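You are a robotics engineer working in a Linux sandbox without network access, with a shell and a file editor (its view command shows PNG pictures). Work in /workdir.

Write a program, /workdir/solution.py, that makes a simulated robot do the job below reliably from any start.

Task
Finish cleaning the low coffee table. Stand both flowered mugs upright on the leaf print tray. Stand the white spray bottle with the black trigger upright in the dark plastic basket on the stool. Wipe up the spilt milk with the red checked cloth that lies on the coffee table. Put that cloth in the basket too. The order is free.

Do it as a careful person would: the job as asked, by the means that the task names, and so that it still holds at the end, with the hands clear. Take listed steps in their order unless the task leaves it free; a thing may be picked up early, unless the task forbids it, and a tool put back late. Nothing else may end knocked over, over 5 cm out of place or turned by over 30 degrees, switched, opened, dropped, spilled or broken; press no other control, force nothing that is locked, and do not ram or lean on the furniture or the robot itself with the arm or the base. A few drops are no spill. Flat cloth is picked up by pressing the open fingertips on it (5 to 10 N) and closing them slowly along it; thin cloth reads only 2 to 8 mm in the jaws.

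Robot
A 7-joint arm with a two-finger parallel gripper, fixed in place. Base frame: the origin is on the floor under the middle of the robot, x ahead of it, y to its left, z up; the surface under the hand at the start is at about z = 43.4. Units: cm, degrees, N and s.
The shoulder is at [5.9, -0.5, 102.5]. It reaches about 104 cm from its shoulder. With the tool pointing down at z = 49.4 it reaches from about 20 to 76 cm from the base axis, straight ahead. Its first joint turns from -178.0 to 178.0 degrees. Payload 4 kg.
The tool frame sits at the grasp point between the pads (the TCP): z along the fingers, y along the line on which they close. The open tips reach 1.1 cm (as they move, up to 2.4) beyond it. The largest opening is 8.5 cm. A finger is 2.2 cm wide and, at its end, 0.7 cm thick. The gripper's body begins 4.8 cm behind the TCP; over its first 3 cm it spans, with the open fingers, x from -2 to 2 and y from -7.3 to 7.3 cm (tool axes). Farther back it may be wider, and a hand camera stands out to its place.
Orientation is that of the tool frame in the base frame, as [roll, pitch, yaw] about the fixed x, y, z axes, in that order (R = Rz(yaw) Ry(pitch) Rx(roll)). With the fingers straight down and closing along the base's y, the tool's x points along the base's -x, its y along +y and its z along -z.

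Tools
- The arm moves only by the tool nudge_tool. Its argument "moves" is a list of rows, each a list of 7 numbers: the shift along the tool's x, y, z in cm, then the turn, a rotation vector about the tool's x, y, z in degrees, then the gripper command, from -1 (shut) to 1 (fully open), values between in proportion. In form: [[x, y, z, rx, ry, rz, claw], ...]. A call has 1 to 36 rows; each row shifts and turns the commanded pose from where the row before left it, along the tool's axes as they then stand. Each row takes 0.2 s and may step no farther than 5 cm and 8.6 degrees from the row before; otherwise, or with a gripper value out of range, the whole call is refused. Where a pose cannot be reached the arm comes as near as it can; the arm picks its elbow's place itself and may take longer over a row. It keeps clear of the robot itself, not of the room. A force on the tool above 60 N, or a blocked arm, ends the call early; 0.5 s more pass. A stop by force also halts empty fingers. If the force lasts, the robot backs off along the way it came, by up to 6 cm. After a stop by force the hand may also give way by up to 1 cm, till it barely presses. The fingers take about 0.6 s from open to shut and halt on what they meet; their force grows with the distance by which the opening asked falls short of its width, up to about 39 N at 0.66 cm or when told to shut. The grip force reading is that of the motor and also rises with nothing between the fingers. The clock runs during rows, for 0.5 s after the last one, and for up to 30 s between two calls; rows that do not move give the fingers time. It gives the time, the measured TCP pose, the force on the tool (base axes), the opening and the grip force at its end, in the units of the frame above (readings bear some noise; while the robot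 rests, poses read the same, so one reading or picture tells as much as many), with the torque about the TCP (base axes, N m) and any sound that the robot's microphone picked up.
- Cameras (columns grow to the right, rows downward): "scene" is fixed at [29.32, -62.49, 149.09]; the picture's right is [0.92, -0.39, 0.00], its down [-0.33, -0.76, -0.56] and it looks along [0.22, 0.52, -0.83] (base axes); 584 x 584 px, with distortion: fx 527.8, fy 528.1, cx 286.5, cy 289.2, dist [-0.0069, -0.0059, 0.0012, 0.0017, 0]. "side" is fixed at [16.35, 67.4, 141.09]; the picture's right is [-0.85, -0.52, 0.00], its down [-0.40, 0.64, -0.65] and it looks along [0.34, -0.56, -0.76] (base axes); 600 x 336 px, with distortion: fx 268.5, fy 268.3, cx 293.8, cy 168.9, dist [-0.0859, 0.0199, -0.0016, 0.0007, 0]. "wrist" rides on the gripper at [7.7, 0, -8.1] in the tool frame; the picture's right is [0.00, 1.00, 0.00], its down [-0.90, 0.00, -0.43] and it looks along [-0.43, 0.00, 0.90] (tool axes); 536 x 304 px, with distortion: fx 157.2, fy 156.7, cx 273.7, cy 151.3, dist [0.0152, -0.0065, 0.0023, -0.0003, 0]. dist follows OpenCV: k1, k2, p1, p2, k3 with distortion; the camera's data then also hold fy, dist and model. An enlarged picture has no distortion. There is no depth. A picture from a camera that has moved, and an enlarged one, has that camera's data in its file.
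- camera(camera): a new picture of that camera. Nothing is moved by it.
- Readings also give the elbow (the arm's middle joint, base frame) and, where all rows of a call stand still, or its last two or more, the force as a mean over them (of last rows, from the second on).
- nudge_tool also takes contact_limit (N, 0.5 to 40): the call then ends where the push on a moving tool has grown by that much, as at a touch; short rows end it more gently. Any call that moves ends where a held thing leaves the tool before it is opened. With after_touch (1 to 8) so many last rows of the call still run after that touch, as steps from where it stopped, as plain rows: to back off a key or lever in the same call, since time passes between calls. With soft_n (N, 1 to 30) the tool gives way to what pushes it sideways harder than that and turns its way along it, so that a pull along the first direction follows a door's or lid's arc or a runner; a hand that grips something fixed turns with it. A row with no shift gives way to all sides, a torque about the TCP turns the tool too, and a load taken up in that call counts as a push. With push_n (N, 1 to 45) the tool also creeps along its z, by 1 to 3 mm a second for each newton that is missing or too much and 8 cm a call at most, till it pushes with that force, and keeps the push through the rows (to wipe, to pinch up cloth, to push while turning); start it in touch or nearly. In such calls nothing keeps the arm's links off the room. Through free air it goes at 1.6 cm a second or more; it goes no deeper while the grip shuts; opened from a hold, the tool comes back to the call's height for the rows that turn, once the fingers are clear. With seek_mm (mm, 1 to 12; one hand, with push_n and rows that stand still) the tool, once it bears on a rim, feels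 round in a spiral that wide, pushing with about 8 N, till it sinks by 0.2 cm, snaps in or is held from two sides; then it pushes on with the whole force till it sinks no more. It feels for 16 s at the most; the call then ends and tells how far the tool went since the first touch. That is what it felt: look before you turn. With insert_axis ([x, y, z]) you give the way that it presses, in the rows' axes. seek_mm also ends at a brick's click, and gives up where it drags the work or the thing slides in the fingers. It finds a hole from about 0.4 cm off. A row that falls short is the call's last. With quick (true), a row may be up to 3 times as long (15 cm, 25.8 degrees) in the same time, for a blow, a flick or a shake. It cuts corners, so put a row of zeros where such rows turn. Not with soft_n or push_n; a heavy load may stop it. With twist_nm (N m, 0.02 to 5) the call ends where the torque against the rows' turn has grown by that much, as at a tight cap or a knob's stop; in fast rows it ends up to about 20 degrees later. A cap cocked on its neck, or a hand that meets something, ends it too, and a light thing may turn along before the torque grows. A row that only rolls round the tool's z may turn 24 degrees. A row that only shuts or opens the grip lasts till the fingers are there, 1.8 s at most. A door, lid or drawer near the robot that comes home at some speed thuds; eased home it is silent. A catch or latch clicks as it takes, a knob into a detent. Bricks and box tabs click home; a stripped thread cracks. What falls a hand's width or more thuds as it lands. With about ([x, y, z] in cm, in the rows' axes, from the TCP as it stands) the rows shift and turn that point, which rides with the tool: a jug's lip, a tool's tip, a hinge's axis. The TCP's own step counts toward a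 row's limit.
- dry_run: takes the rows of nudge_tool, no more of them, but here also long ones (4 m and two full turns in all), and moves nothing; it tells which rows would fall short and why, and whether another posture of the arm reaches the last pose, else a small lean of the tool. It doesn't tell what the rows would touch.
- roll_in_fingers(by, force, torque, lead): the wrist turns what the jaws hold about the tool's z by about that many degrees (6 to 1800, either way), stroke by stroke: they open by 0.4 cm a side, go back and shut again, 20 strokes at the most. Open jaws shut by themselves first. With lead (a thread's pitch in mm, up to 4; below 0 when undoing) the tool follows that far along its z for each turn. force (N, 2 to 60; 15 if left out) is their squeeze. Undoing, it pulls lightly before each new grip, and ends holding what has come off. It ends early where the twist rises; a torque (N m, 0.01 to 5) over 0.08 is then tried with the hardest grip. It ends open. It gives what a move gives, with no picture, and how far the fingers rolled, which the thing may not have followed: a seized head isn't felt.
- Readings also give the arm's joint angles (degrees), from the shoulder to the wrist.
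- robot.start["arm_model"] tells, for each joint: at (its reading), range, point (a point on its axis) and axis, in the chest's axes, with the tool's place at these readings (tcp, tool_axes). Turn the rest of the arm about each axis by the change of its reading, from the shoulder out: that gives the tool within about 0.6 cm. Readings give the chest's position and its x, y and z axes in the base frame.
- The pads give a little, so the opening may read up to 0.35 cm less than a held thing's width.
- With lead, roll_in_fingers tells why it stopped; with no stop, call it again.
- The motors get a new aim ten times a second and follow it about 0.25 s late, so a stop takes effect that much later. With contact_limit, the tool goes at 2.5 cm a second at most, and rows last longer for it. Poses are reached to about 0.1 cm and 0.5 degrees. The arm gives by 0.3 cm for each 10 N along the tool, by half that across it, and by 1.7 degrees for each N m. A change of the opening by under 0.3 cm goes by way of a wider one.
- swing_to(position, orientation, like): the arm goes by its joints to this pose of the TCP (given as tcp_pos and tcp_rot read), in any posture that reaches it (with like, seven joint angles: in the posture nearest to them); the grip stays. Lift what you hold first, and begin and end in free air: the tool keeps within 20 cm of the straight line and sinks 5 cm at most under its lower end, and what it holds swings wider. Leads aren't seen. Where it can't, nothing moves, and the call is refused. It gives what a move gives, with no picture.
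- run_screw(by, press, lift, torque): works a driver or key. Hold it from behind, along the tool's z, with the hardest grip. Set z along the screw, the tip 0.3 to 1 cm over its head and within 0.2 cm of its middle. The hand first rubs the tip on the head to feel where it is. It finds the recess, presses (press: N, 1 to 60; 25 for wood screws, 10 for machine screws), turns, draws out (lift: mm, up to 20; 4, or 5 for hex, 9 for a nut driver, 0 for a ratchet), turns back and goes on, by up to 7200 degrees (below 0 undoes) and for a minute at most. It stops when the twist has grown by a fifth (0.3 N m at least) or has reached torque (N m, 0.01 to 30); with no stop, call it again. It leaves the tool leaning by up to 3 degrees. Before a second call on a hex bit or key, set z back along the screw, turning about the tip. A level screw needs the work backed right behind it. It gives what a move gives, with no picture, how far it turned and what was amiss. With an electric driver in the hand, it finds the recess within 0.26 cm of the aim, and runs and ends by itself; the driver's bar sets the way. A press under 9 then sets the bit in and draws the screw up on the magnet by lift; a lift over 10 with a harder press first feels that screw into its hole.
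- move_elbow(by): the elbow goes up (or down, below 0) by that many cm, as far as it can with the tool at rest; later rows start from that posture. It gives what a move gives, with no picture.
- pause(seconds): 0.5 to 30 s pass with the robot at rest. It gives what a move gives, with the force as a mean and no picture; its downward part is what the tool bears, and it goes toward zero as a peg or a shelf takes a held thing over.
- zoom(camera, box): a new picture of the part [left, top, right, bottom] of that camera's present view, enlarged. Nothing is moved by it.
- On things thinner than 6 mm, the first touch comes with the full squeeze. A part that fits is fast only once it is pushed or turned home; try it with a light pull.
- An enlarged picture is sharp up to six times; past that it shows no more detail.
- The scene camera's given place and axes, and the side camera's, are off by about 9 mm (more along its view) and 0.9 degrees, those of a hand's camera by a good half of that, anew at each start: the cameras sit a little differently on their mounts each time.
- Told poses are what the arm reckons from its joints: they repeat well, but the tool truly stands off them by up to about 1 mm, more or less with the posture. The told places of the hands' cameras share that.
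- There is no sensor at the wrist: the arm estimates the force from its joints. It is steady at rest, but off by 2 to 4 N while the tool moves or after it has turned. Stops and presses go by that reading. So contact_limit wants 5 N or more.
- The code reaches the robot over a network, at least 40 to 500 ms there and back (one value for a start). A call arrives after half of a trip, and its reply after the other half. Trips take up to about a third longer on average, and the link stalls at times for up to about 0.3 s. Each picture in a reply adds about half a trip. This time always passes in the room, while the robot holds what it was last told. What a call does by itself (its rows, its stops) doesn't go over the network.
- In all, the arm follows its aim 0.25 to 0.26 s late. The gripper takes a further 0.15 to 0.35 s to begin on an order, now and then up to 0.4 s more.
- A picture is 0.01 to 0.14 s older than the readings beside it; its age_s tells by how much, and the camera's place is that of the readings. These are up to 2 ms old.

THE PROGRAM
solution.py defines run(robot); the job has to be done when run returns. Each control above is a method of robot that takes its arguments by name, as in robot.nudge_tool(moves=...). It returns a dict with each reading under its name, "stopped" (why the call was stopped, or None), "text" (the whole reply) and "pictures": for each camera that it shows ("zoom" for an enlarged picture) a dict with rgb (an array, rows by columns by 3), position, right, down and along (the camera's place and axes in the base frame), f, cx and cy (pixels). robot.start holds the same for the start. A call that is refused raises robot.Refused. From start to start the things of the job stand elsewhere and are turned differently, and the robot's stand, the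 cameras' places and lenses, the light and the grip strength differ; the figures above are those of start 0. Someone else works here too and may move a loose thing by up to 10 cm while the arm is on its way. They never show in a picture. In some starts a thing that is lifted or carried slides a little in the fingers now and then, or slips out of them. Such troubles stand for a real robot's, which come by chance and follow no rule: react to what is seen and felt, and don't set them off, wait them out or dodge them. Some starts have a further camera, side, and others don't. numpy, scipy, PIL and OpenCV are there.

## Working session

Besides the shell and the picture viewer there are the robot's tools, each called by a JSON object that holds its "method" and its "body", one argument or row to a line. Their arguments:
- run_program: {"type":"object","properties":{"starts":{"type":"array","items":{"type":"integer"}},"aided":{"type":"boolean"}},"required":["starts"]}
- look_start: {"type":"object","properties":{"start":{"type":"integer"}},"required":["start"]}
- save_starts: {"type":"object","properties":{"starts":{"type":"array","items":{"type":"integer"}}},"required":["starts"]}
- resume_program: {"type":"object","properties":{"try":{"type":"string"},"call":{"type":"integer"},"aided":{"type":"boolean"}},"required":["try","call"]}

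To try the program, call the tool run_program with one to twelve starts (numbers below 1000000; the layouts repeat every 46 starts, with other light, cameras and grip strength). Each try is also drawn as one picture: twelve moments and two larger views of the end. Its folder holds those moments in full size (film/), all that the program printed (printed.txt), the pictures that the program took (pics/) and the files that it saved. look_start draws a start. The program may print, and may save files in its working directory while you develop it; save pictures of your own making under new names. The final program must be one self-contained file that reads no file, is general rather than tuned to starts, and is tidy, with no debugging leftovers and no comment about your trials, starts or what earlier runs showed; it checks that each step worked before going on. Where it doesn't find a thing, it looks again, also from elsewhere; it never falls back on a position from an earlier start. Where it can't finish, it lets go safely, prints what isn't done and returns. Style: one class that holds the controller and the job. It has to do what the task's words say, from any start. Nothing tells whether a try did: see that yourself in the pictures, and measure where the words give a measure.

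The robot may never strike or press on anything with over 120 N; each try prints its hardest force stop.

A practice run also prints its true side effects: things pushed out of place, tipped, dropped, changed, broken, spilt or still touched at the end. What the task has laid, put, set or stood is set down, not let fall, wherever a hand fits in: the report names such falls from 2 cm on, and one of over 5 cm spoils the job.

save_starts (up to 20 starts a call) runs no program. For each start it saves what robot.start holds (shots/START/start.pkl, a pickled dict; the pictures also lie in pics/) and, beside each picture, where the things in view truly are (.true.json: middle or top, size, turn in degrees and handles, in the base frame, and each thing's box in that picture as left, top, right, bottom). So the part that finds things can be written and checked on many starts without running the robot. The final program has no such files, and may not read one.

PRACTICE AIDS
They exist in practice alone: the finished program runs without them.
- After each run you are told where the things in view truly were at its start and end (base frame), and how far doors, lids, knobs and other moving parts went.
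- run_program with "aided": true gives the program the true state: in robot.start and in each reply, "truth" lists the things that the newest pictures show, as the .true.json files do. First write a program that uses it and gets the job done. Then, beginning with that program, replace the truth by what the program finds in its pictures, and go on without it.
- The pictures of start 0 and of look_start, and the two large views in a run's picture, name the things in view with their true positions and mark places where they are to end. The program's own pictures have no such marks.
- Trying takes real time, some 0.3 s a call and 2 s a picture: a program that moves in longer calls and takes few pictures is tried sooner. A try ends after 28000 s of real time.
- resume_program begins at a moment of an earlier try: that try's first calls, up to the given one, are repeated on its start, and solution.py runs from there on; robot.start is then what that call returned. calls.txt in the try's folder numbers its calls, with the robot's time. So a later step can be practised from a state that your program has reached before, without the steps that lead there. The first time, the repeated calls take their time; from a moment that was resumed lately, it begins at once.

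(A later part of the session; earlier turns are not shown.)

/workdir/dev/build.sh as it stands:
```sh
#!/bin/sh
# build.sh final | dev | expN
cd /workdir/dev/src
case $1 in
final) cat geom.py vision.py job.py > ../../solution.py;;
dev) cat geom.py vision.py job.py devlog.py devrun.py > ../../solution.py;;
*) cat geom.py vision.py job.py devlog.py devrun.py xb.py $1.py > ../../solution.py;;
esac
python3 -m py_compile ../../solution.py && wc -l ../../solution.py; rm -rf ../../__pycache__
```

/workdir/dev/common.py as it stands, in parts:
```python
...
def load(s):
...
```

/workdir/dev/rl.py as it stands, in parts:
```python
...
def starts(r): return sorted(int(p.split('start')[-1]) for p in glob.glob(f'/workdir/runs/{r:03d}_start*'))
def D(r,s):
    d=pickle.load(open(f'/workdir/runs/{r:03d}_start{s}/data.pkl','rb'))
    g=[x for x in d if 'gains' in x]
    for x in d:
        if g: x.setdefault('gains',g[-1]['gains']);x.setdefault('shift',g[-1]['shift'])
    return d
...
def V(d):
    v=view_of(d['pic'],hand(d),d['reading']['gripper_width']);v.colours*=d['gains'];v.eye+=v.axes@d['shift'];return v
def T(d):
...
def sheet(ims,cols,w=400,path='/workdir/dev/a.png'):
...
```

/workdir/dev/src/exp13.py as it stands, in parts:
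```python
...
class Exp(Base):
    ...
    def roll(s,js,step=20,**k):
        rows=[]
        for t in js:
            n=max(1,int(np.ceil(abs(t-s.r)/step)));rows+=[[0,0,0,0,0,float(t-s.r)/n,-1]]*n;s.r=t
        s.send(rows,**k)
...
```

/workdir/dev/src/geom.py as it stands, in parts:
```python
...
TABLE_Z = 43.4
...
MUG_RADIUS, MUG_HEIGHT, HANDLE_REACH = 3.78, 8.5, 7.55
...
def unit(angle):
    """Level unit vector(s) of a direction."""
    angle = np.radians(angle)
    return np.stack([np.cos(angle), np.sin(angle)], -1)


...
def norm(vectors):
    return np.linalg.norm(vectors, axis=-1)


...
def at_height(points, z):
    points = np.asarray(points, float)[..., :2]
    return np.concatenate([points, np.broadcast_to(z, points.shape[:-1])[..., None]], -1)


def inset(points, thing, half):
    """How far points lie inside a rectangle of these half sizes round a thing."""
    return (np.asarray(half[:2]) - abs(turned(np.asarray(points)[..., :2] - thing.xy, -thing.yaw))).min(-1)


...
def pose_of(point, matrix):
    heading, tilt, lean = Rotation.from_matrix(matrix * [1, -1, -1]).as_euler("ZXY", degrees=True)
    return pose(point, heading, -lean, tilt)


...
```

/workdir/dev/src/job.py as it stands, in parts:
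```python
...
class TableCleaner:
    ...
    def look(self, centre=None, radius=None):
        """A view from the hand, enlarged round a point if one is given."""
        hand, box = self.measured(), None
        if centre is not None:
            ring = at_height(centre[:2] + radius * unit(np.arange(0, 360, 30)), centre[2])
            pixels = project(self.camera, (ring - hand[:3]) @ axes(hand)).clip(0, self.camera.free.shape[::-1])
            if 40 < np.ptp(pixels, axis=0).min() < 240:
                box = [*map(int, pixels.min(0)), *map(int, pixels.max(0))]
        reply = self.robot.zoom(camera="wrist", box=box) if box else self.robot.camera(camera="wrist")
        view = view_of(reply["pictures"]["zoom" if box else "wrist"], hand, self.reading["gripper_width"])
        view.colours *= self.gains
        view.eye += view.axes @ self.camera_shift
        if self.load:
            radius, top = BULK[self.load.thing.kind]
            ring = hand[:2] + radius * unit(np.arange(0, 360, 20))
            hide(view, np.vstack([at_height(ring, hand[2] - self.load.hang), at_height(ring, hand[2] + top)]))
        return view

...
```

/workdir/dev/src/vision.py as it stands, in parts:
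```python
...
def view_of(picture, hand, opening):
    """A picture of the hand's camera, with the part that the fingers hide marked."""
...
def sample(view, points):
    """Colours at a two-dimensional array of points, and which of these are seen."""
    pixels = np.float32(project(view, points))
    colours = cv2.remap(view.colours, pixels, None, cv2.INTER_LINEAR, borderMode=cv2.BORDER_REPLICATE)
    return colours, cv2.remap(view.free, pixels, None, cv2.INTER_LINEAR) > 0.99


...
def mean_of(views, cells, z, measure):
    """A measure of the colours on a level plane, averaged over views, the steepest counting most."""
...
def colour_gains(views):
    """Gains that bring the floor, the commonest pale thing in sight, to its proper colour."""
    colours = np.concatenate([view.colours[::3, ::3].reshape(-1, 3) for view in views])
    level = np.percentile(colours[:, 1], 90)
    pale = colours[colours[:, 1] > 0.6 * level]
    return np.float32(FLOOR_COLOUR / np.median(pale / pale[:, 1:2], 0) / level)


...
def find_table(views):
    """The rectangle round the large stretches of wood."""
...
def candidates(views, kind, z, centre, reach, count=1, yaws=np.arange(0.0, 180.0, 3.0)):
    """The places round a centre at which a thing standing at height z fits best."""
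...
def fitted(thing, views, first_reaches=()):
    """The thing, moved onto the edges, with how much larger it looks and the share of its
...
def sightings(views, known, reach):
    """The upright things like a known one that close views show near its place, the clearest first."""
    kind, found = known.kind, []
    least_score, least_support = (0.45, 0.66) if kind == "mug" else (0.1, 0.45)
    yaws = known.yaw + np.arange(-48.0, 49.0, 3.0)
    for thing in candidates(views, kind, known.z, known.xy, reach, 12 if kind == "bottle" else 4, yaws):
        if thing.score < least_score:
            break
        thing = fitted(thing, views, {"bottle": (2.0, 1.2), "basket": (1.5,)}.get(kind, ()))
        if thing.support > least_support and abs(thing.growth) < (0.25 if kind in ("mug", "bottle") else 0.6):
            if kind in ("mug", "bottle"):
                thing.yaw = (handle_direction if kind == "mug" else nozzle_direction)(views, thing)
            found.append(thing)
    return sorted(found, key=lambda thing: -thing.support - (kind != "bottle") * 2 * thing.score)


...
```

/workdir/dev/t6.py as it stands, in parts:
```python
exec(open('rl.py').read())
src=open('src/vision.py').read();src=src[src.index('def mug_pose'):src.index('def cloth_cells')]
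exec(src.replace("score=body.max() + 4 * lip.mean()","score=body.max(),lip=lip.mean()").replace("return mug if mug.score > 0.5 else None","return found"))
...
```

{"method": "save_starts", "body": {
  "starts": [264,265,277,278,280,281,282,283,284,285,286,287,288,290,291,292,293,294,295,297]
}}

```text
shots/264: start.pkl, pics/000_scene.true.json, pics/000_wrist.true.json, pics/000_side.true.json
shots/265: start.pkl, pics/000_scene.true.json, pics/000_wrist.true.json, pics/000_side.true.json
shots/277: start.pkl, pics/000_scene.true.json, pics/000_wrist.true.json, pics/000_side.true.json
shots/278: start.pkl, pics/000_scene.true.json, pics/000_wrist.true.json, pics/000_side.true.json
shots/280: start.pkl, pics/000_scene.true.json, pics/000_wrist.true.json, pics/000_side.true.json
shots/281: start.pkl, pics/000_scene.true.json, pics/000_wrist.true.json, pics/000_side.true.json
shots/282: start.pkl, pics/000_scene.true.json, pics/000_wrist.true.json, pics/000_side.true.json
shots/283: start.pkl, pics/000_scene.true.json, pics/000_wrist.true.json, pics/000_side.true.json
shots/284: start.pkl, pics/000_scene.true.json, pics/000_wrist.true.json, pics/000_side.true.json
shots/285: start.pkl, pics/000_scene.true.json, pics/000_wrist.true.json, pics/000_side.true.json
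shots/286: start.pkl, pics/000_scene.true.json, pics/000_wrist.true.json, pics/000_side.true.json
shots/287: start.pkl, pics/000_scene.true.json, pics/000_wrist.true.json, pics/000_side.true.json
shots/288: start.pkl, pics/000_scene.true.json, pics/000_wrist.true.json, pics/000_side.true.json
shots/290: start.pkl, pics/000_scene.true.json, pics/000_wrist.true.json, pics/000_side.true.json
shots/291: start.pkl, pics/000_scene.true.json, pics/000_wrist.true.json, pics/000_side.true.json
shots/292: start.pkl, pics/000_scene.true.json, pics/000_wrist.true.json, pics/000_side.true.json
shots/293: start.pkl, pics/000_scene.true.json, pics/000_wrist.true.json, pics/000_side.true.json
shots/294: start.pkl, pics/000_scene.true.json, pics/000_wrist.true.json, pics/000_side.true.json
shots/295: start.pkl, pics/000_scene.true.json, pics/000_wrist.true.json, pics/000_side.true.json
shots/297: start.pkl, pics/000_scene.true.json, pics/000_wrist.true.json, pics/000_side.true.json
```

{"method": "save_starts", "body": {
  "starts": [301,303,304,305,306,307,308,309,310,311,323,324,326,328,329,330,331,333,334,336]
}}

```text
shots/301: start.pkl, pics/000_scene.true.json, pics/000_wrist.true.json, pics/000_side.true.json
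shots/303: start.pkl, pics/000_scene.true.json, pics/000_wrist.true.json, pics/000_side.true.json
shots/304: start.pkl, pics/000_scene.true.json, pics/000_wrist.true.json, pics/000_side.true.json
shots/305: start.pkl, pics/000_scene.true.json, pics/000_wrist.true.json, pics/000_side.true.json
shots/306: start.pkl, pics/000_scene.true.json, pics/000_wrist.true.json, pics/000_side.true.json
shots/307: start.pkl, pics/000_scene.true.json, pics/000_wrist.true.json, pics/000_side.true.json
shots/308: start.pkl, pics/000_scene.true.json, pics/000_wrist.true.json, pics/000_side.true.json
shots/309: start.pkl, pics/000_scene.true.json, pics/000_wrist.true.json, pics/000_side.true.json
shots/310: start.pkl, pics/000_scene.true.json, pics/000_wrist.true.json, pics/000_side.true.json
shots/311: start.pkl, pics/000_scene.true.json, pics/000_wrist.true.json, pics/000_side.true.json
shots/323: start.pkl, pics/000_scene.true.json, pics/000_wrist.true.json, pics/000_side.true.json
shots/324: start.pkl, pics/000_scene.true.json, pics/000_wrist.true.json, pics/000_side.true.json
shots/326: start.pkl, pics/000_scene.true.json, pics/000_wrist.true.json, pics/000_side.true.json
shots/328: start.pkl, pics/000_scene.true.json, pics/000_wrist.true.json, pics/000_side.true.json
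shots/329: start.pkl, pics/000_scene.true.json, pics/000_wrist.true.json, pics/000_side.true.json
shots/330: start.pkl, pics/000_scene.true.json, pics/000_wrist.true.json, pics/000_side.true.json
shots/331: start.pkl, pics/000_scene.true.json, pics/000_wrist.true.json, pics/000_side.true.json
shots/333: start.pkl, pics/000_scene.true.json, pics/000_wrist.true.json, pics/000_side.true.json
shots/334: start.pkl, pics/000_scene.true.json, pics/000_wrist.true.json, pics/000_side.true.json
shots/336: start.pkl, pics/000_scene.true.json, pics/000_wrist.true.json, pics/000_side.true.json
```

```bash
cd /workdir/dev; cat > m3.py <<'E'
exec(open('rl.py').read())
import os
R=[]
for s in sorted(map(int,os.listdir('../shots'))):
    st=pickle.load(open(f'../shots/{s}/start.pkl','rb'));p=st['pictures']['wrist']
    v=view_of(p,pose_of(st['tcp_pos'],Rotation.from_euler('xyz',st['tcp_rot'],degrees=True).as_matrix()),8.5)
    g=colour_gains([v]);im=np.float32(p['rgb'][...,1])
    noise=np.median(abs(im-cv2.medianBlur(p['rgb'][...,1].copy(),3))[im>60].reshape(-1)[:20000].reshape(-1,20).mean(1))
    R.append((s,g[1],g[0]/g[2],g[1]/np.sqrt(g[0]*g[2]),noise,p['rgb']))
A=np.array([r[:5] for r in R]);sel=[]
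for k,n in ((1,'gain'),(2,'r/b'),(3,'g/m'),(4,'noise')):
    o=A[:,k].argsort();print(n,[(int(A[i,0]),round(float(A[i,k]),2)) for i in [*o[:7],o[len(o)//2],*o[-7:]]])
    sel+=[*o[:4],*o[-4:]] if k==1 else [*o[:2],*o[-2:]] if k==2 else [o[0],o[-1]]
ims=[]
for i in sel:
    im=R[i][5].copy();cv2.putText(im,str(R[i][0]),(5,30),0,1,(0,255,0),2);ims.append(im)
sheet(ims,4,330)
E
python3 m3.py
```

```text
gain [(252, 0.76), (28, 0.82), (201, 0.87), (211, 0.88), (291, 0.9), (206, 0.9), (214, 0.91), (278, 1.11), (32, 1.3), (234, 1.32), (264, 1.34), (241, 1.34), (309, 1.35), (258, 1.36), (219, 1.48)]
r/b [(15, 0.86), (13, 0.86), (198, 0.88), (281, 0.89), (248, 0.89), (334, 0.9), (196, 0.9), (336, 1.02), (277, 1.15), (29, 1.15), (28, 1.16), (205, 1.17), (214, 1.18), (49, 1.19), (2, 1.29)]
g/m [(2, 0.96), (29, 0.98), (69, 0.98), (27, 0.98), (292, 0.98), (240, 0.98), (265, 0.98), (46, 1.0), (323, 1.03), (286, 1.03), (28, 1.04), (30, 1.04), (277, 1.04), (214, 1.04), (307, 1.04)]
noise [(255, 0.3), (257, 0.3), (70, 0.35), (116, 0.35), (294, 0.35), (243, 0.35), (187, 0.4), (11, 0.75), (95, 1.45), (7, 1.45), (277, 1.45), (306, 1.58), (30, 1.6), (290, 1.62), (1, 2.55)]
```

View /workdir/dev/a.png

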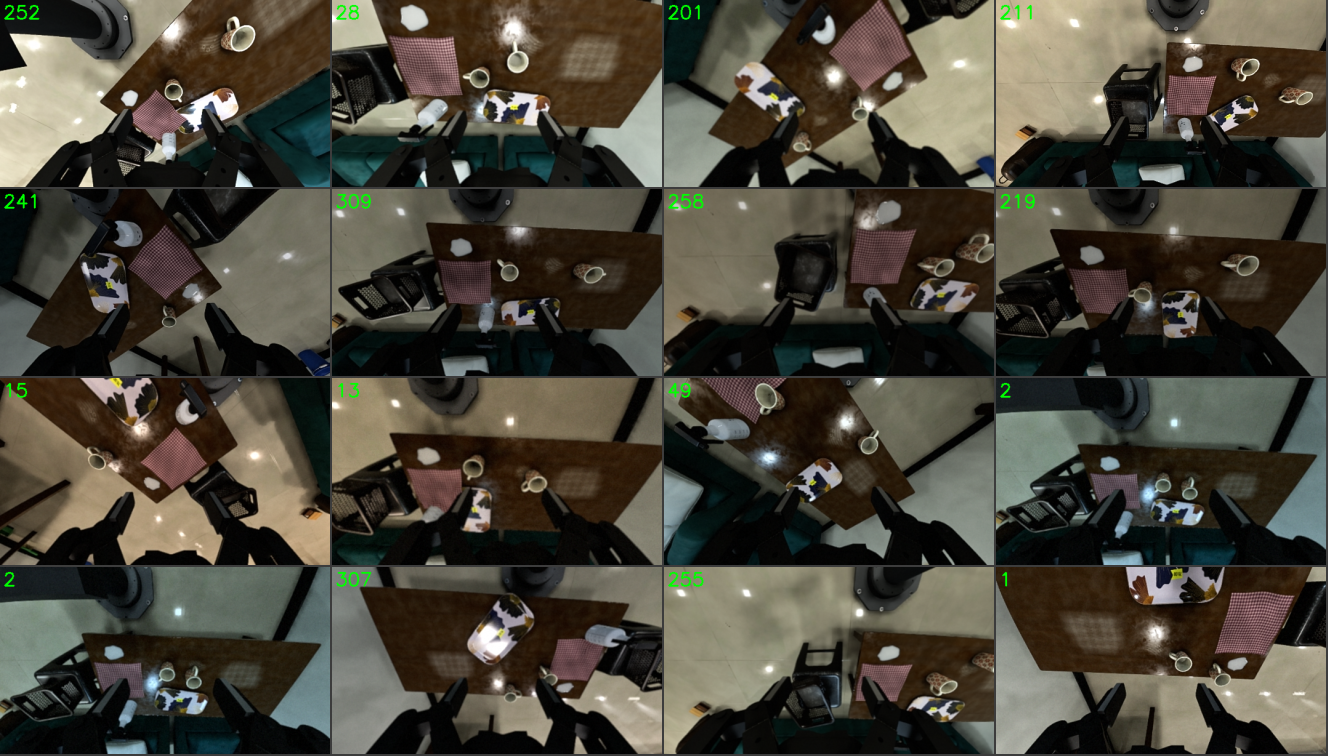

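```bash
cd /workdir/dev; cat > m4.py <<'E'
exec(open('rl.py').read())
import json
def layout(s):
    out={}
    for f in glob.glob(f'../shots/{s%46}/pics/*.true.json'):
        J=json.load(open(f));J=J if isinstance(J,list) else J['things']
        for t in T(dict(truth=J)): out[(t.kind,*np.round(t.xy/3))]=t
    return list(out.values())
S=[];C=[]
for r in (19,20,28,31,32):
    for s in starts(r):
        d=D(r,s)
        for x in d: x['reading']={k:x['reading'][k] for k in('tcp_pos','tcp_rot','gripper_width')};x['truth']=None;x['id']=(r,s,x['n'])
        sw=[x for x in d if 'sweep' in x['tag'] and x['cam']=='wrist']
        for k in range(0,min(len(sw),21),7): S.append(dict(id=(r,s,k),views=sw[k:k+7],truth=layout(s)))if 'survey' in sw[k]['tag'] else 0
        c=[x for x in d if 'thing' in x and x['thing'].kind=='mug' and 'inspect' in x['tag']]
        keep=[]
        for x in c:
            if all(norm(np.array(x['reading']['tcp_pos'])-y['reading']['tcp_pos'])>2 for y in keep): keep.append(x)
        C+=keep
print(len(S),len(C));pickle.dump(S,open('surveys.pkl','wb'));pickle.dump(C,open('closemugs.pkl','wb'))
E
python3 m4.py; ls -la *.pkl; cat > m5.py <<'E'
exec(open('rl.py').read())
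def make(inners,soft=16,mode=0):
    def mug_scores(views, z, cells, step):
        def ring(colours):
            shade = cv2.GaussianBlur(colours[..., 1 if mode<2 else 2], (0, 0), 0.12 / step)
            total = 0.0
            for way in unit(np.arange(0, 360, 15)):
                *inner, rim, outer = (np.roll(shade, -np.int32((way * (MUG_RADIUS + out) / step).round()), (0, 1))
                                     for out in (*inners, -0.2, 0.55))
                inner=np.min(inner,0)
                total = total + ((rim - np.maximum(inner-(8 if mode==1 else 0), outer)) / soft).clip(-0.3, 1.0) / 24
            return ndimage.maximum_filter(total, 3) * 0.9 + total * 0.1
        return mean_of(views, cells, z + MUG_HEIGHT, ring)
    return mug_scores
def bright(x,k):
    if k is None: return V(x)
    f=x['gains'][1]/k;y=dict(x);y['pic']=dict(x['pic'],rgb=np.uint8((x['pic']['rgb']*f).clip(0,255)));y['gains']=x['gains']/f;return V(y)
VAR={'old':make((-0.95,)),'two':make((-0.95,-1.4)),'twoB':make((-0.95,-1.4),16,2),'oldB':make((-0.95,),16,2)}
if __name__=='__main__':
  C=pickle.load(open('closemugs.pkl','rb'))
  C=[x for x in C if hasattr(x['thing'],'support') or x['id'][1] in(67,76)]
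  C=[x for i,x in enumerate(C) if i%3==0 or x['id'][1] in(67,76)]
  for k in (None,0.6):
    for name,f in VAR.items():
        mug_scores=f;tr=[];fa=[]
        for x in C:
            v=bright(x,k);c=candidates([v],'mug',x['thing'].z,x['prior'],14,3)
            t=[m for m in c if norm(m.xy-x['thing'].xy)<1.3]
            tr.append((round(float(t[0].score),2) if t else 0,round(float(fitted(t[0],[v]).support),2) if t else 0,x['id'][1:]))
            fa+=[(round(float(m.score),2),round(float(fitted(m,[v]).support),2)) for m in c if norm(m.xy-x['thing'].xy)>1.3]
        print(k,name,len(tr),'low',sorted(tr)[:7],'\n    false',sorted([f for f in fa if f[1]<0.66])[-3:],'\n    other',sorted([f for f in fa if f[1]>=0.5])[:5],flush=True)
E
time python3 m5.py
```

```text
56 223
-rw-r--r-- 1 agent agent  90534108 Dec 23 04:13 bb.pkl
-rw-r--r-- 1 agent agent 109928868 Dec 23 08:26 closemugs.pkl
-rw-r--r-- 1 agent agent       794 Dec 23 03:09 err.pkl
-rw-r--r-- 1 agent agent 346087777 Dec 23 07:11 fallen.pkl
-rw-r--r-- 1 agent agent 458957588 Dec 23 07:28 fallen2.pkl
-rw-r--r-- 1 agent agent       650 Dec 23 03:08 gains.pkl
-rw-r--r-- 1 agent agent 191933375 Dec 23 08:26 surveys.pkl
None old 83 low [(0, 0, (5, 71)), (0, 0, (67, 364)), (0, 0, (67, 367)), (0, 0, (67, 370)), (0, 0, (67, 428)), (0.2, 0.84, (76, 25)), (0.29, 0.31, (67, 425))] 
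    false [(0.49, 0.51), (0.54, 0.33), (0.64, 0.44)] 
    other [(0.26, 0.6), (0.3, 0.57), (0.32, 0.51), (0.34, 0.5), (0.34, 0.5)]
None two 83 low [(0, 0, (5, 71)), (0, 0, (67, 364)), (0, 0, (67, 367)), (0, 0, (67, 370)), (0, 0, (67, 425)), (0.4, 0.26, (67, 422)), (0.42, 0.29, (67, 428))] 
    false [(0.64, 0.45), (0.66, 0.44), (0.67, 0.44)] 
    other [(0.42, 0.51), (0.45, 0.52), (0.48, 0.59), (0.52, 0.54), (0.53, 0.51)]
None twoB 83 low [(0, 0, (67, 364)), (0, 0, (67, 367)), (0, 0, (67, 370)), (0, 0, (67, 422)), (0, 0, (67, 425)), (0.37, 0.3, (67, 428)), (0.46, 0.38, (5, 71))] 
    false [(0.63, 0.38), (0.64, 0.44), (0.69, 0.44)] 
    other [(0.42, 0.5), (0.42, 0.51), (0.42, 0.87), (0.5, 0.53), (0.5, 0.56)]
None oldB 83 low [(0, 0, (5, 71)), (0, 0, (67, 364)), (0, 0, (67, 367)), (0, 0, (67, 370)), (0, 0, (67, 422)), (0, 0, (67, 425)), (0, 0, (67, 428))] 
    false [(0.44, 0.41), (0.52, 0.39), (0.61, 0.44)] 
    other [(0.25, 0.6), (0.29, 0.5), (0.29, 0.57), (0.3, 0.53), (0.31, 0.53)]
0.6 old 83 low [(0, 0, (0, 28)), (0, 0, (0, 194)), (0, 0, (1, 127)), (0, 0, (2, 25)), (0, 0, (2, 200)), (0, 0, (5, 29)), (0, 0, (5, 68))] 
    false [(0.55, 0.54), (0.6, 0.65), (0.81, 0.65)] 
    other [(0.26, 0.56), (0.27, 0.58), (0.28, 0.56), (0.28, 0.57), (0.29, 0.53)]
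0.6 two 83 low [(0, 0, (0, 28)), (0, 0, (0, 194)), (0, 0, (5, 29)), (0, 0, (5, 68)), (0, 0, (5, 71)), (0, 0, (8, 148)), (0, 0, (9, 25))] 
    false [(0.63, 0.35), (0.82, 0.65), (0.82, 0.65)] 
    other [(0.31, 0.5), (0.4, 0.58), (0.4, 0.58), (0.42, 0.51), (0.45, 0.52)]
0.6 twoB 83 low [(0, 0, (0, 194)), (0, 0, (5, 29)), (0, 0, (5, 71)), (0, 0, (9, 25)), (0, 0, (9, 28)), (0, 0, (22, 28)), (0, 0, (51, 25))] 
    false [(0.74, 0.49), (0.81, 0.65), (0.84, 0.65)] 
    other [(0.31, 0.5), (0.35, 0.51), (0.37, 0.51), (0.38, 0.58), (0.45, 0.6)]
0.6 oldB 83 low [(0, 0, (0, 194)), (0, 0, (2, 200)), (0, 0, (5, 29)), (0, 0, (5, 68)), (0, 0, (5, 71)), (0, 0, (8, 148)), (0, 0, (9, 25))] 
    false [(0.64, 0.54), (0.81, 0.65), (0.83, 0.65)] 
    other [(0.2, 0.51), (0.23, 0.53), (0.25, 0.56), (0.26, 0.56), (0.28, 0.57)]
real	0m40.211s
user	0m35.525s
sys	0m4.792s
```

```bash
cd /workdir/dev; cat > m6.py <<'E'
__name__='x';exec(open('m5.py').read())
C=pickle.load(open('closemugs.pkl','rb'))
C=[x for x in C if (hasattr(x['thing'],'support') or x['id'][1] in(67,76)) and not(x['id'][1]==67 and x['id'][2]>300)]
R={}
for x in C:
    t=x['thing']
    if t.z>43.5: continue
    v=V(x);v.colours/=x['gains']
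    b=[np.median(sample(v,at_height(t.xy+r*unit(np.arange(0,360,10)),t.z+8.5)[None])[0][...,1]) for r in(3.58,2.83,2.38)]
    R.setdefault(x['id'][1],[]).append([x['gains'][1]*100,*b,np.median(x['pic']['rgb'][...,0])])
for s,a in sorted(R.items(),key=lambda q:-np.max(q[1],0)[2]): print(s,np.max(a,0).round().astype(int),end=' ')
print()
for f in (1,1.15,1.3):
  for name in ('old','two','twoB'):
    mug_scores=VAR[name];o=[]
    for x in C:
        if x['id'][1] in (76,67,9,5) and x['thing'].z<43.5:
            v=bright(x,x['gains'][1]/f);c=candidates([v],'mug',x['thing'].z,x['thing'].xy,1.3,1)[0];o.append(round(float(c.score),2))
    print(f,name,sorted(o)[:12])
E
python3 m6.py
```

```text
76 [ 61 254 254 218 144] 67 [ 96 254 234 205 104] 79 [103 248 221 195  96] 14 [110 254 216 194  94] 71 [112 253 216 180  86] 81 [107 254 215 178 126] 9 [118 247 213 186  96] 65 [102 254 209 179  85] 58 [115 254 208 176 114] 0 [109 247 206 176  80] 8 [111 253 204 179  88] 13 [110 249 204 166  99] 51 [119 243 202 182  89] 22 [112 250 202 169  78] 73 [110 243 201 170  94] 28 [ 85 253 200 166  95] 2 [108 253 198 161  70] 31 [113 252 198 170  70] 7 [108 241 195 154  78] 61 [112 245 195 168 139] 5 [126 220 192 170  85] 6 [ 93 235 182 146  78] 78 [119 227 180 151  77] 12 [117 232 177 144  98] 20 [ 97 242 177 112  66] 62 [113 232 175 141  86] 10 [111 217 172 157 125] 23 [124 217 168 133  66] 72 [114 229 168 138 111] 1 [103 224 164 134 128] 4 [108 225 164 135  54] 50 [122 231 163 126  56] 68 [117 224 162 115  65] 24 [122 204 161 122  58] 64 [121 201 160 132  50] 80 [109 222 160 136 126] 3 [131 205 158 125  75] 11 [121 200 155 125  64] 26 [117 216 153 133 101] 63 [120 207 150 121  51] 59 [107 220 147 119  62] 75 [117 199 137 114  48] 
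1 old [0.2, 0.37, 0.41, 0.58, 0.61, 0.63, 0.64, 0.65, 0.65, 0.75, 0.77, 0.9]
1 two [0.59, 0.71, 0.75, 0.82, 0.89, 0.89, 0.89, 0.91, 0.94, 0.94, 0.95, 0.98]
1 twoB [0.77, 0.8, 0.82, 0.83, 0.88, 0.9, 0.9, 0.9, 0.92, 0.94, 0.94, 0.98]
1.15 old [0.11, 0.23, 0.26, 0.27, 0.34, 0.35, 0.4, 0.41, 0.6, 0.76, 0.77, 0.9]
1.15 two [0.36, 0.44, 0.57, 0.77, 0.8, 0.83, 0.85, 0.85, 0.87, 0.89, 0.89, 0.98]
1.15 twoB [0.6, 0.62, 0.7, 0.82, 0.83, 0.85, 0.88, 0.88, 0.89, 0.9, 0.94, 0.98]
1.3 old [0.09, 0.14, 0.19, 0.2, 0.25, 0.25, 0.26, 0.28, 0.37, 0.51, 0.52, 0.69]
1.3 two [0.28, 0.29, 0.45, 0.59, 0.65, 0.67, 0.78, 0.78, 0.8, 0.84, 0.85, 0.97]
1.3 twoB [0.39, 0.43, 0.6, 0.8, 0.81, 0.82, 0.84, 0.84, 0.84, 0.9, 0.9, 0.98]
```

```bash
cd /workdir/dev; python3 - <<'E'
p='src/vision.py';s=open(p).read()
old=s[s.index("    def ring(colours):\n        shade = cv2.GaussianBlur(colours[..., 1], (0, 0), 0.12"):s.index("        return ndimage.maximum_filter(total, 3)")]
new='''    def ring(colours):
        _, green, blue = cv2.split(cv2.GaussianBlur(colours, (0, 0), 0.12 / step))
        total = 0.0
        for way in unit(np.arange(0, 360, 15)):
            def at(shade, out):
                return np.roll(shade, -np.int32((way * (MUG_RADIUS + out) / step).round()), (0, 1))

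            over_inside = at(blue, -0.2) - np.minimum(at(blue, -0.95), at(blue, -1.4))
            over_outside = at(green, -0.2) - at(green, 0.55)
            total = total + (np.minimum(over_inside, over_outside) / 16).clip(-0.3, 1.0) / 24
'''
open(p,'w').write(s.replace(old,new))
E
cat > m7.py <<'E'
__name__='x';exec(open('m5.py').read())
NEW=mug_scores
C=pickle.load(open('closemugs.pkl','rb'))
C=[x for x in C if (hasattr(x['thing'],'support') or x['id'][1] in(67,76)) and not(x['id'][1]==67 and x['id'][2]>300)]
for f in (1,1.2):
    tr=[];fa=[]
    for x in C:
        v=bright(x,x['gains'][1]/f);c=[fitted(m,[v]) for m in candidates([v],'mug',x['thing'].z,x['prior'],14,4)]
        t=[m for m in c if norm(m.xy-x['thing'].xy)<1.3]
        tr.append((round(float(t[0].score),2),round(float(t[0].support),2),x['id'][1:],int(x['thing'].z>43.5)) if t else (0,0,x['id'][1:]))
        fa+=[(round(float(m.score),2),round(float(m.support),2),round(float(m.growth),2)) for m in c if norm(m.xy-x['thing'].xy)>1.3]
    print(f,len(tr),'low',sorted(tr)[:7],'\n lowsup',sorted(tr,key=lambda t:t[1])[:8],'\n    other',sorted([f for f in fa if 0.55<=f[1]<0.72 and f[0]>.4]),flush=True)
del C
S=pickle.load(open('surveys.pkl','rb'))
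for name,fn in(('old',VAR['old']),('new',NEW)):
    mug_scores=fn;o=[]
    for q in S:
        vs=[V(x) for x in q['views']];tb=q.setdefault('table',None) or find_table(vs);q['table']=tb
        c=[m for m in candidates(vs,'mug',TABLE_Z,tb.xy,65,6) if inset(m.xy,tb,tb.half)>0]
        M=[t for t in q['truth'] if t.kind=='mug'];ok=[any(norm(m.xy-t.xy)<2 for t in M) for m in c]
        t=[m.score for m,k in zip(c,ok) if k];f=[m.score for m,k in zip(c,ok) if not k]+[0]
        o.append((round(float(min(t)-max(f)),2) if len(t)>1 else -1,round(float(min(t+[1])),2),q['id'][1]))
    print(name,sorted(o)[:10],flush=True)
E
time python3 m7.py
```

```text
1 214 low [(0, 0, (5, 65)), (0, 0, (5, 68)), (0.43, 0.38, (5, 71), 1), (0.77, 0.84, (76, 25), 0), (0.79, 0.82, (0, 28), 0), (0.79, 0.89, (1, 28), 0), (0.8, 0.88, (14, 25), 0)] 
 lowsup [(0, 0, (5, 65)), (0, 0, (5, 68)), (0.43, 0.38, (5, 71), 1), (0.9, 0.81, (67, 300), 1), (0.79, 0.82, (0, 28), 0), (0.86, 0.82, (71, 28), 0), (0.87, 0.84, (13, 29), 0), (0.77, 0.84, (76, 25), 0)] 
    other [(0.42, 0.56, 0.08), (0.42, 0.64, -0.02), (0.47, 0.55, 0.08), (0.48, 0.58, 0.1), (0.48, 0.61, 0.26), (0.49, 0.56, 0.07), (0.49, 0.56, 0.11), (0.53, 0.62, -0.01), (0.57, 0.55, 0.06)]
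1.2 214 low [(0, 0, (5, 65)), (0, 0, (5, 68)), (0, 0, (5, 71)), (0.53, 0.81, (67, 28), 0), (0.54, 0.81, (76, 25), 0), (0.6, 0.68, (65, 134), 1), (0.64, 0.88, (76, 28), 0)] 
 lowsup [(0, 0, (5, 65)), (0, 0, (5, 68)), (0, 0, (5, 71)), (0.68, 0.66, (67, 300), 1), (0.6, 0.68, (65, 134), 1), (0.67, 0.7, (28, 179), 1), (0.73, 0.7, (65, 101), 1), (0.74, 0.75, (9, 97), 1)] 
    other [(0.42, 0.55, 0.09), (0.42, 0.64, -0.02), (0.48, 0.56, 0.11), (0.48, 0.61, 0.26), (0.49, 0.55, 0.11), (0.51, 0.55, -0.02), (0.52, 0.55, 0.05), (0.52, 0.57, -0.02), (0.53, 0.59, -0.01), (0.57, 0.55, 0.06), (0.69, 0.56, 0.16), (0.71, 0.56, 0.01), (0.74, 0.59, 0.0), (0.79, 0.71, 0.04), (0.83, 0.67, 0.05), (0.88, 0.71, 0.02)]
old [(0.15, 0.27, 76), (0.18, 0.34, 76), (0.33, 0.44, 76), (0.42, 0.58, 9), (0.42, 0.72, 62), (0.45, 0.58, 28), (0.45, 0.59, 9), (0.47, 0.59, 51), (0.47, 0.66, 10), (0.48, 0.64, 24)]
new [(0.38, 0.57, 76), (0.39, 0.68, 10), (0.39, 0.74, 9), (0.4, 0.72, 9), (0.41, 0.78, 62), (0.46, 0.81, 80), (0.47, 0.69, 76), (0.52, 0.87, 7), (0.52, 0.94, 79), (0.53, 0.8, 22)]
real	1m54.694s
user	1m46.055s
sys	0m12.185s
```

```bash
cd /workdir/dev; sed -i 's/least_score, least_support = (0.45, 0.66) if/least_score, least_support = (0.5, 0.67) if/' src/vision.py; grep -l fallen2 *.py; cat $(grep -l fallen2 *.py | tail -1) | head -40
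```

```text
t2.py
t3.py
t4.py
t5.py
t6.py
exec(open('rl.py').read())
src=open('src/vision.py').read();src=src[src.index('def mug_pose'):src.index('def cloth_cells')]
exec(src.replace("score=body.max() + 4 * lip.mean()","score=body.max(),lip=lip.mean()").replace("return mug if mug.score > 0.5 else None","return found"))
from multiprocessing import Pool
C=[c for c in pickle.load(open('fallen2.pkl','rb')) if c['f'].tilt>10];cv2.setNumThreads(1)
def one(c):
    v=c['views'];f=c['f'];F=mug_pose(v,most_flowers(v,c['centre'],8,[]))
    return [max([g.score+K*g.lip for g in F if g.axis@f.axis>.97],default=0)-max([g.score+K*g.lip for g in F if g.axis@f.axis<.9],default=0) for K in(0,1,2)]+[max(g.score for g in F)]
with Pool(2) as p: M=np.array(p.map(one,C))
print(np.sort(M,0)[:7].T.round(2))
```

```bash
cd /workdir/dev; cat > m8.py <<'E'
exec(open('rl.py').read())
C=pickle.load(open('fallen2.pkl','rb'));o=[]
for c in C:
    v=c['views'];F=[fitted(m,v) for m in candidates(v,'mug',TABLE_Z,c['centre'],8,2)]
    b=max(F,key=lambda m:m.support+m.score);o.append((int(c['f'].tilt),round(float(b.score),2),round(float(b.support),2)))
print(sorted(o))
E
python3 m8.py
```

```text
[(0, 0.15, 0.29), (0, 0.62, 0.76), (0, 0.81, 0.68), (0, 0.85, 0.86), (0, 0.9, 0.59), (0, 0.94, 0.91), (0, 0.94, 0.95), (0, 0.96, 0.9), (0, 0.97, 0.94), (0, 0.97, 0.95), (0, 0.97, 0.96), (0, 0.97, 0.98), (0, 0.98, 0.84), (0, 0.98, 0.92), (0, 0.98, 0.95), (0, 0.98, 0.99), (0, 0.98, 0.99), (28, 0.51, 0.45), (29, 0.41, 0.38), (29, 0.43, 0.35), (29, 0.47, 0.35), (29, 0.62, 0.43), (44, 0.46, 0.3), (44, 0.5, 0.4), (77, 0.26, 0.3), (77, 0.35, 0.29), (86, 0.25, 0.31), (86, 0.26, 0.31), (86, 0.28, 0.23), (86, 0.28, 0.28), (86, 0.29, 0.24), (86, 0.3, 0.31), (86, 0.3, 0.32), (86, 0.31, 0.21), (86, 0.32, 0.2), (86, 0.32, 0.31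), (86, 0.33, 0.25), (86, 0.33, 0.31), (86, 0.34, 0.27), (86, 0.34, 0.37), (86, 0.35, 0.27), (86, 0.36, 0.3), (86, 0.4, 0.25), (86, 0.43, 0.33), (86, 0.43, 0.37), (86, 0.44, 0.32), (86, 0.44, 0.36), (86, 0.46, 0.35), (86, 0.5, 0.4), (86, 0.52, 0.24), (103, 0.34, 0.24)]
```

```bash
cd /workdir/dev; rm -f bb.pkl fallen.pkl; sh build.sh dev; cp ../solution.py sol_033.py
```

```text
1496 ../../solution.py
```

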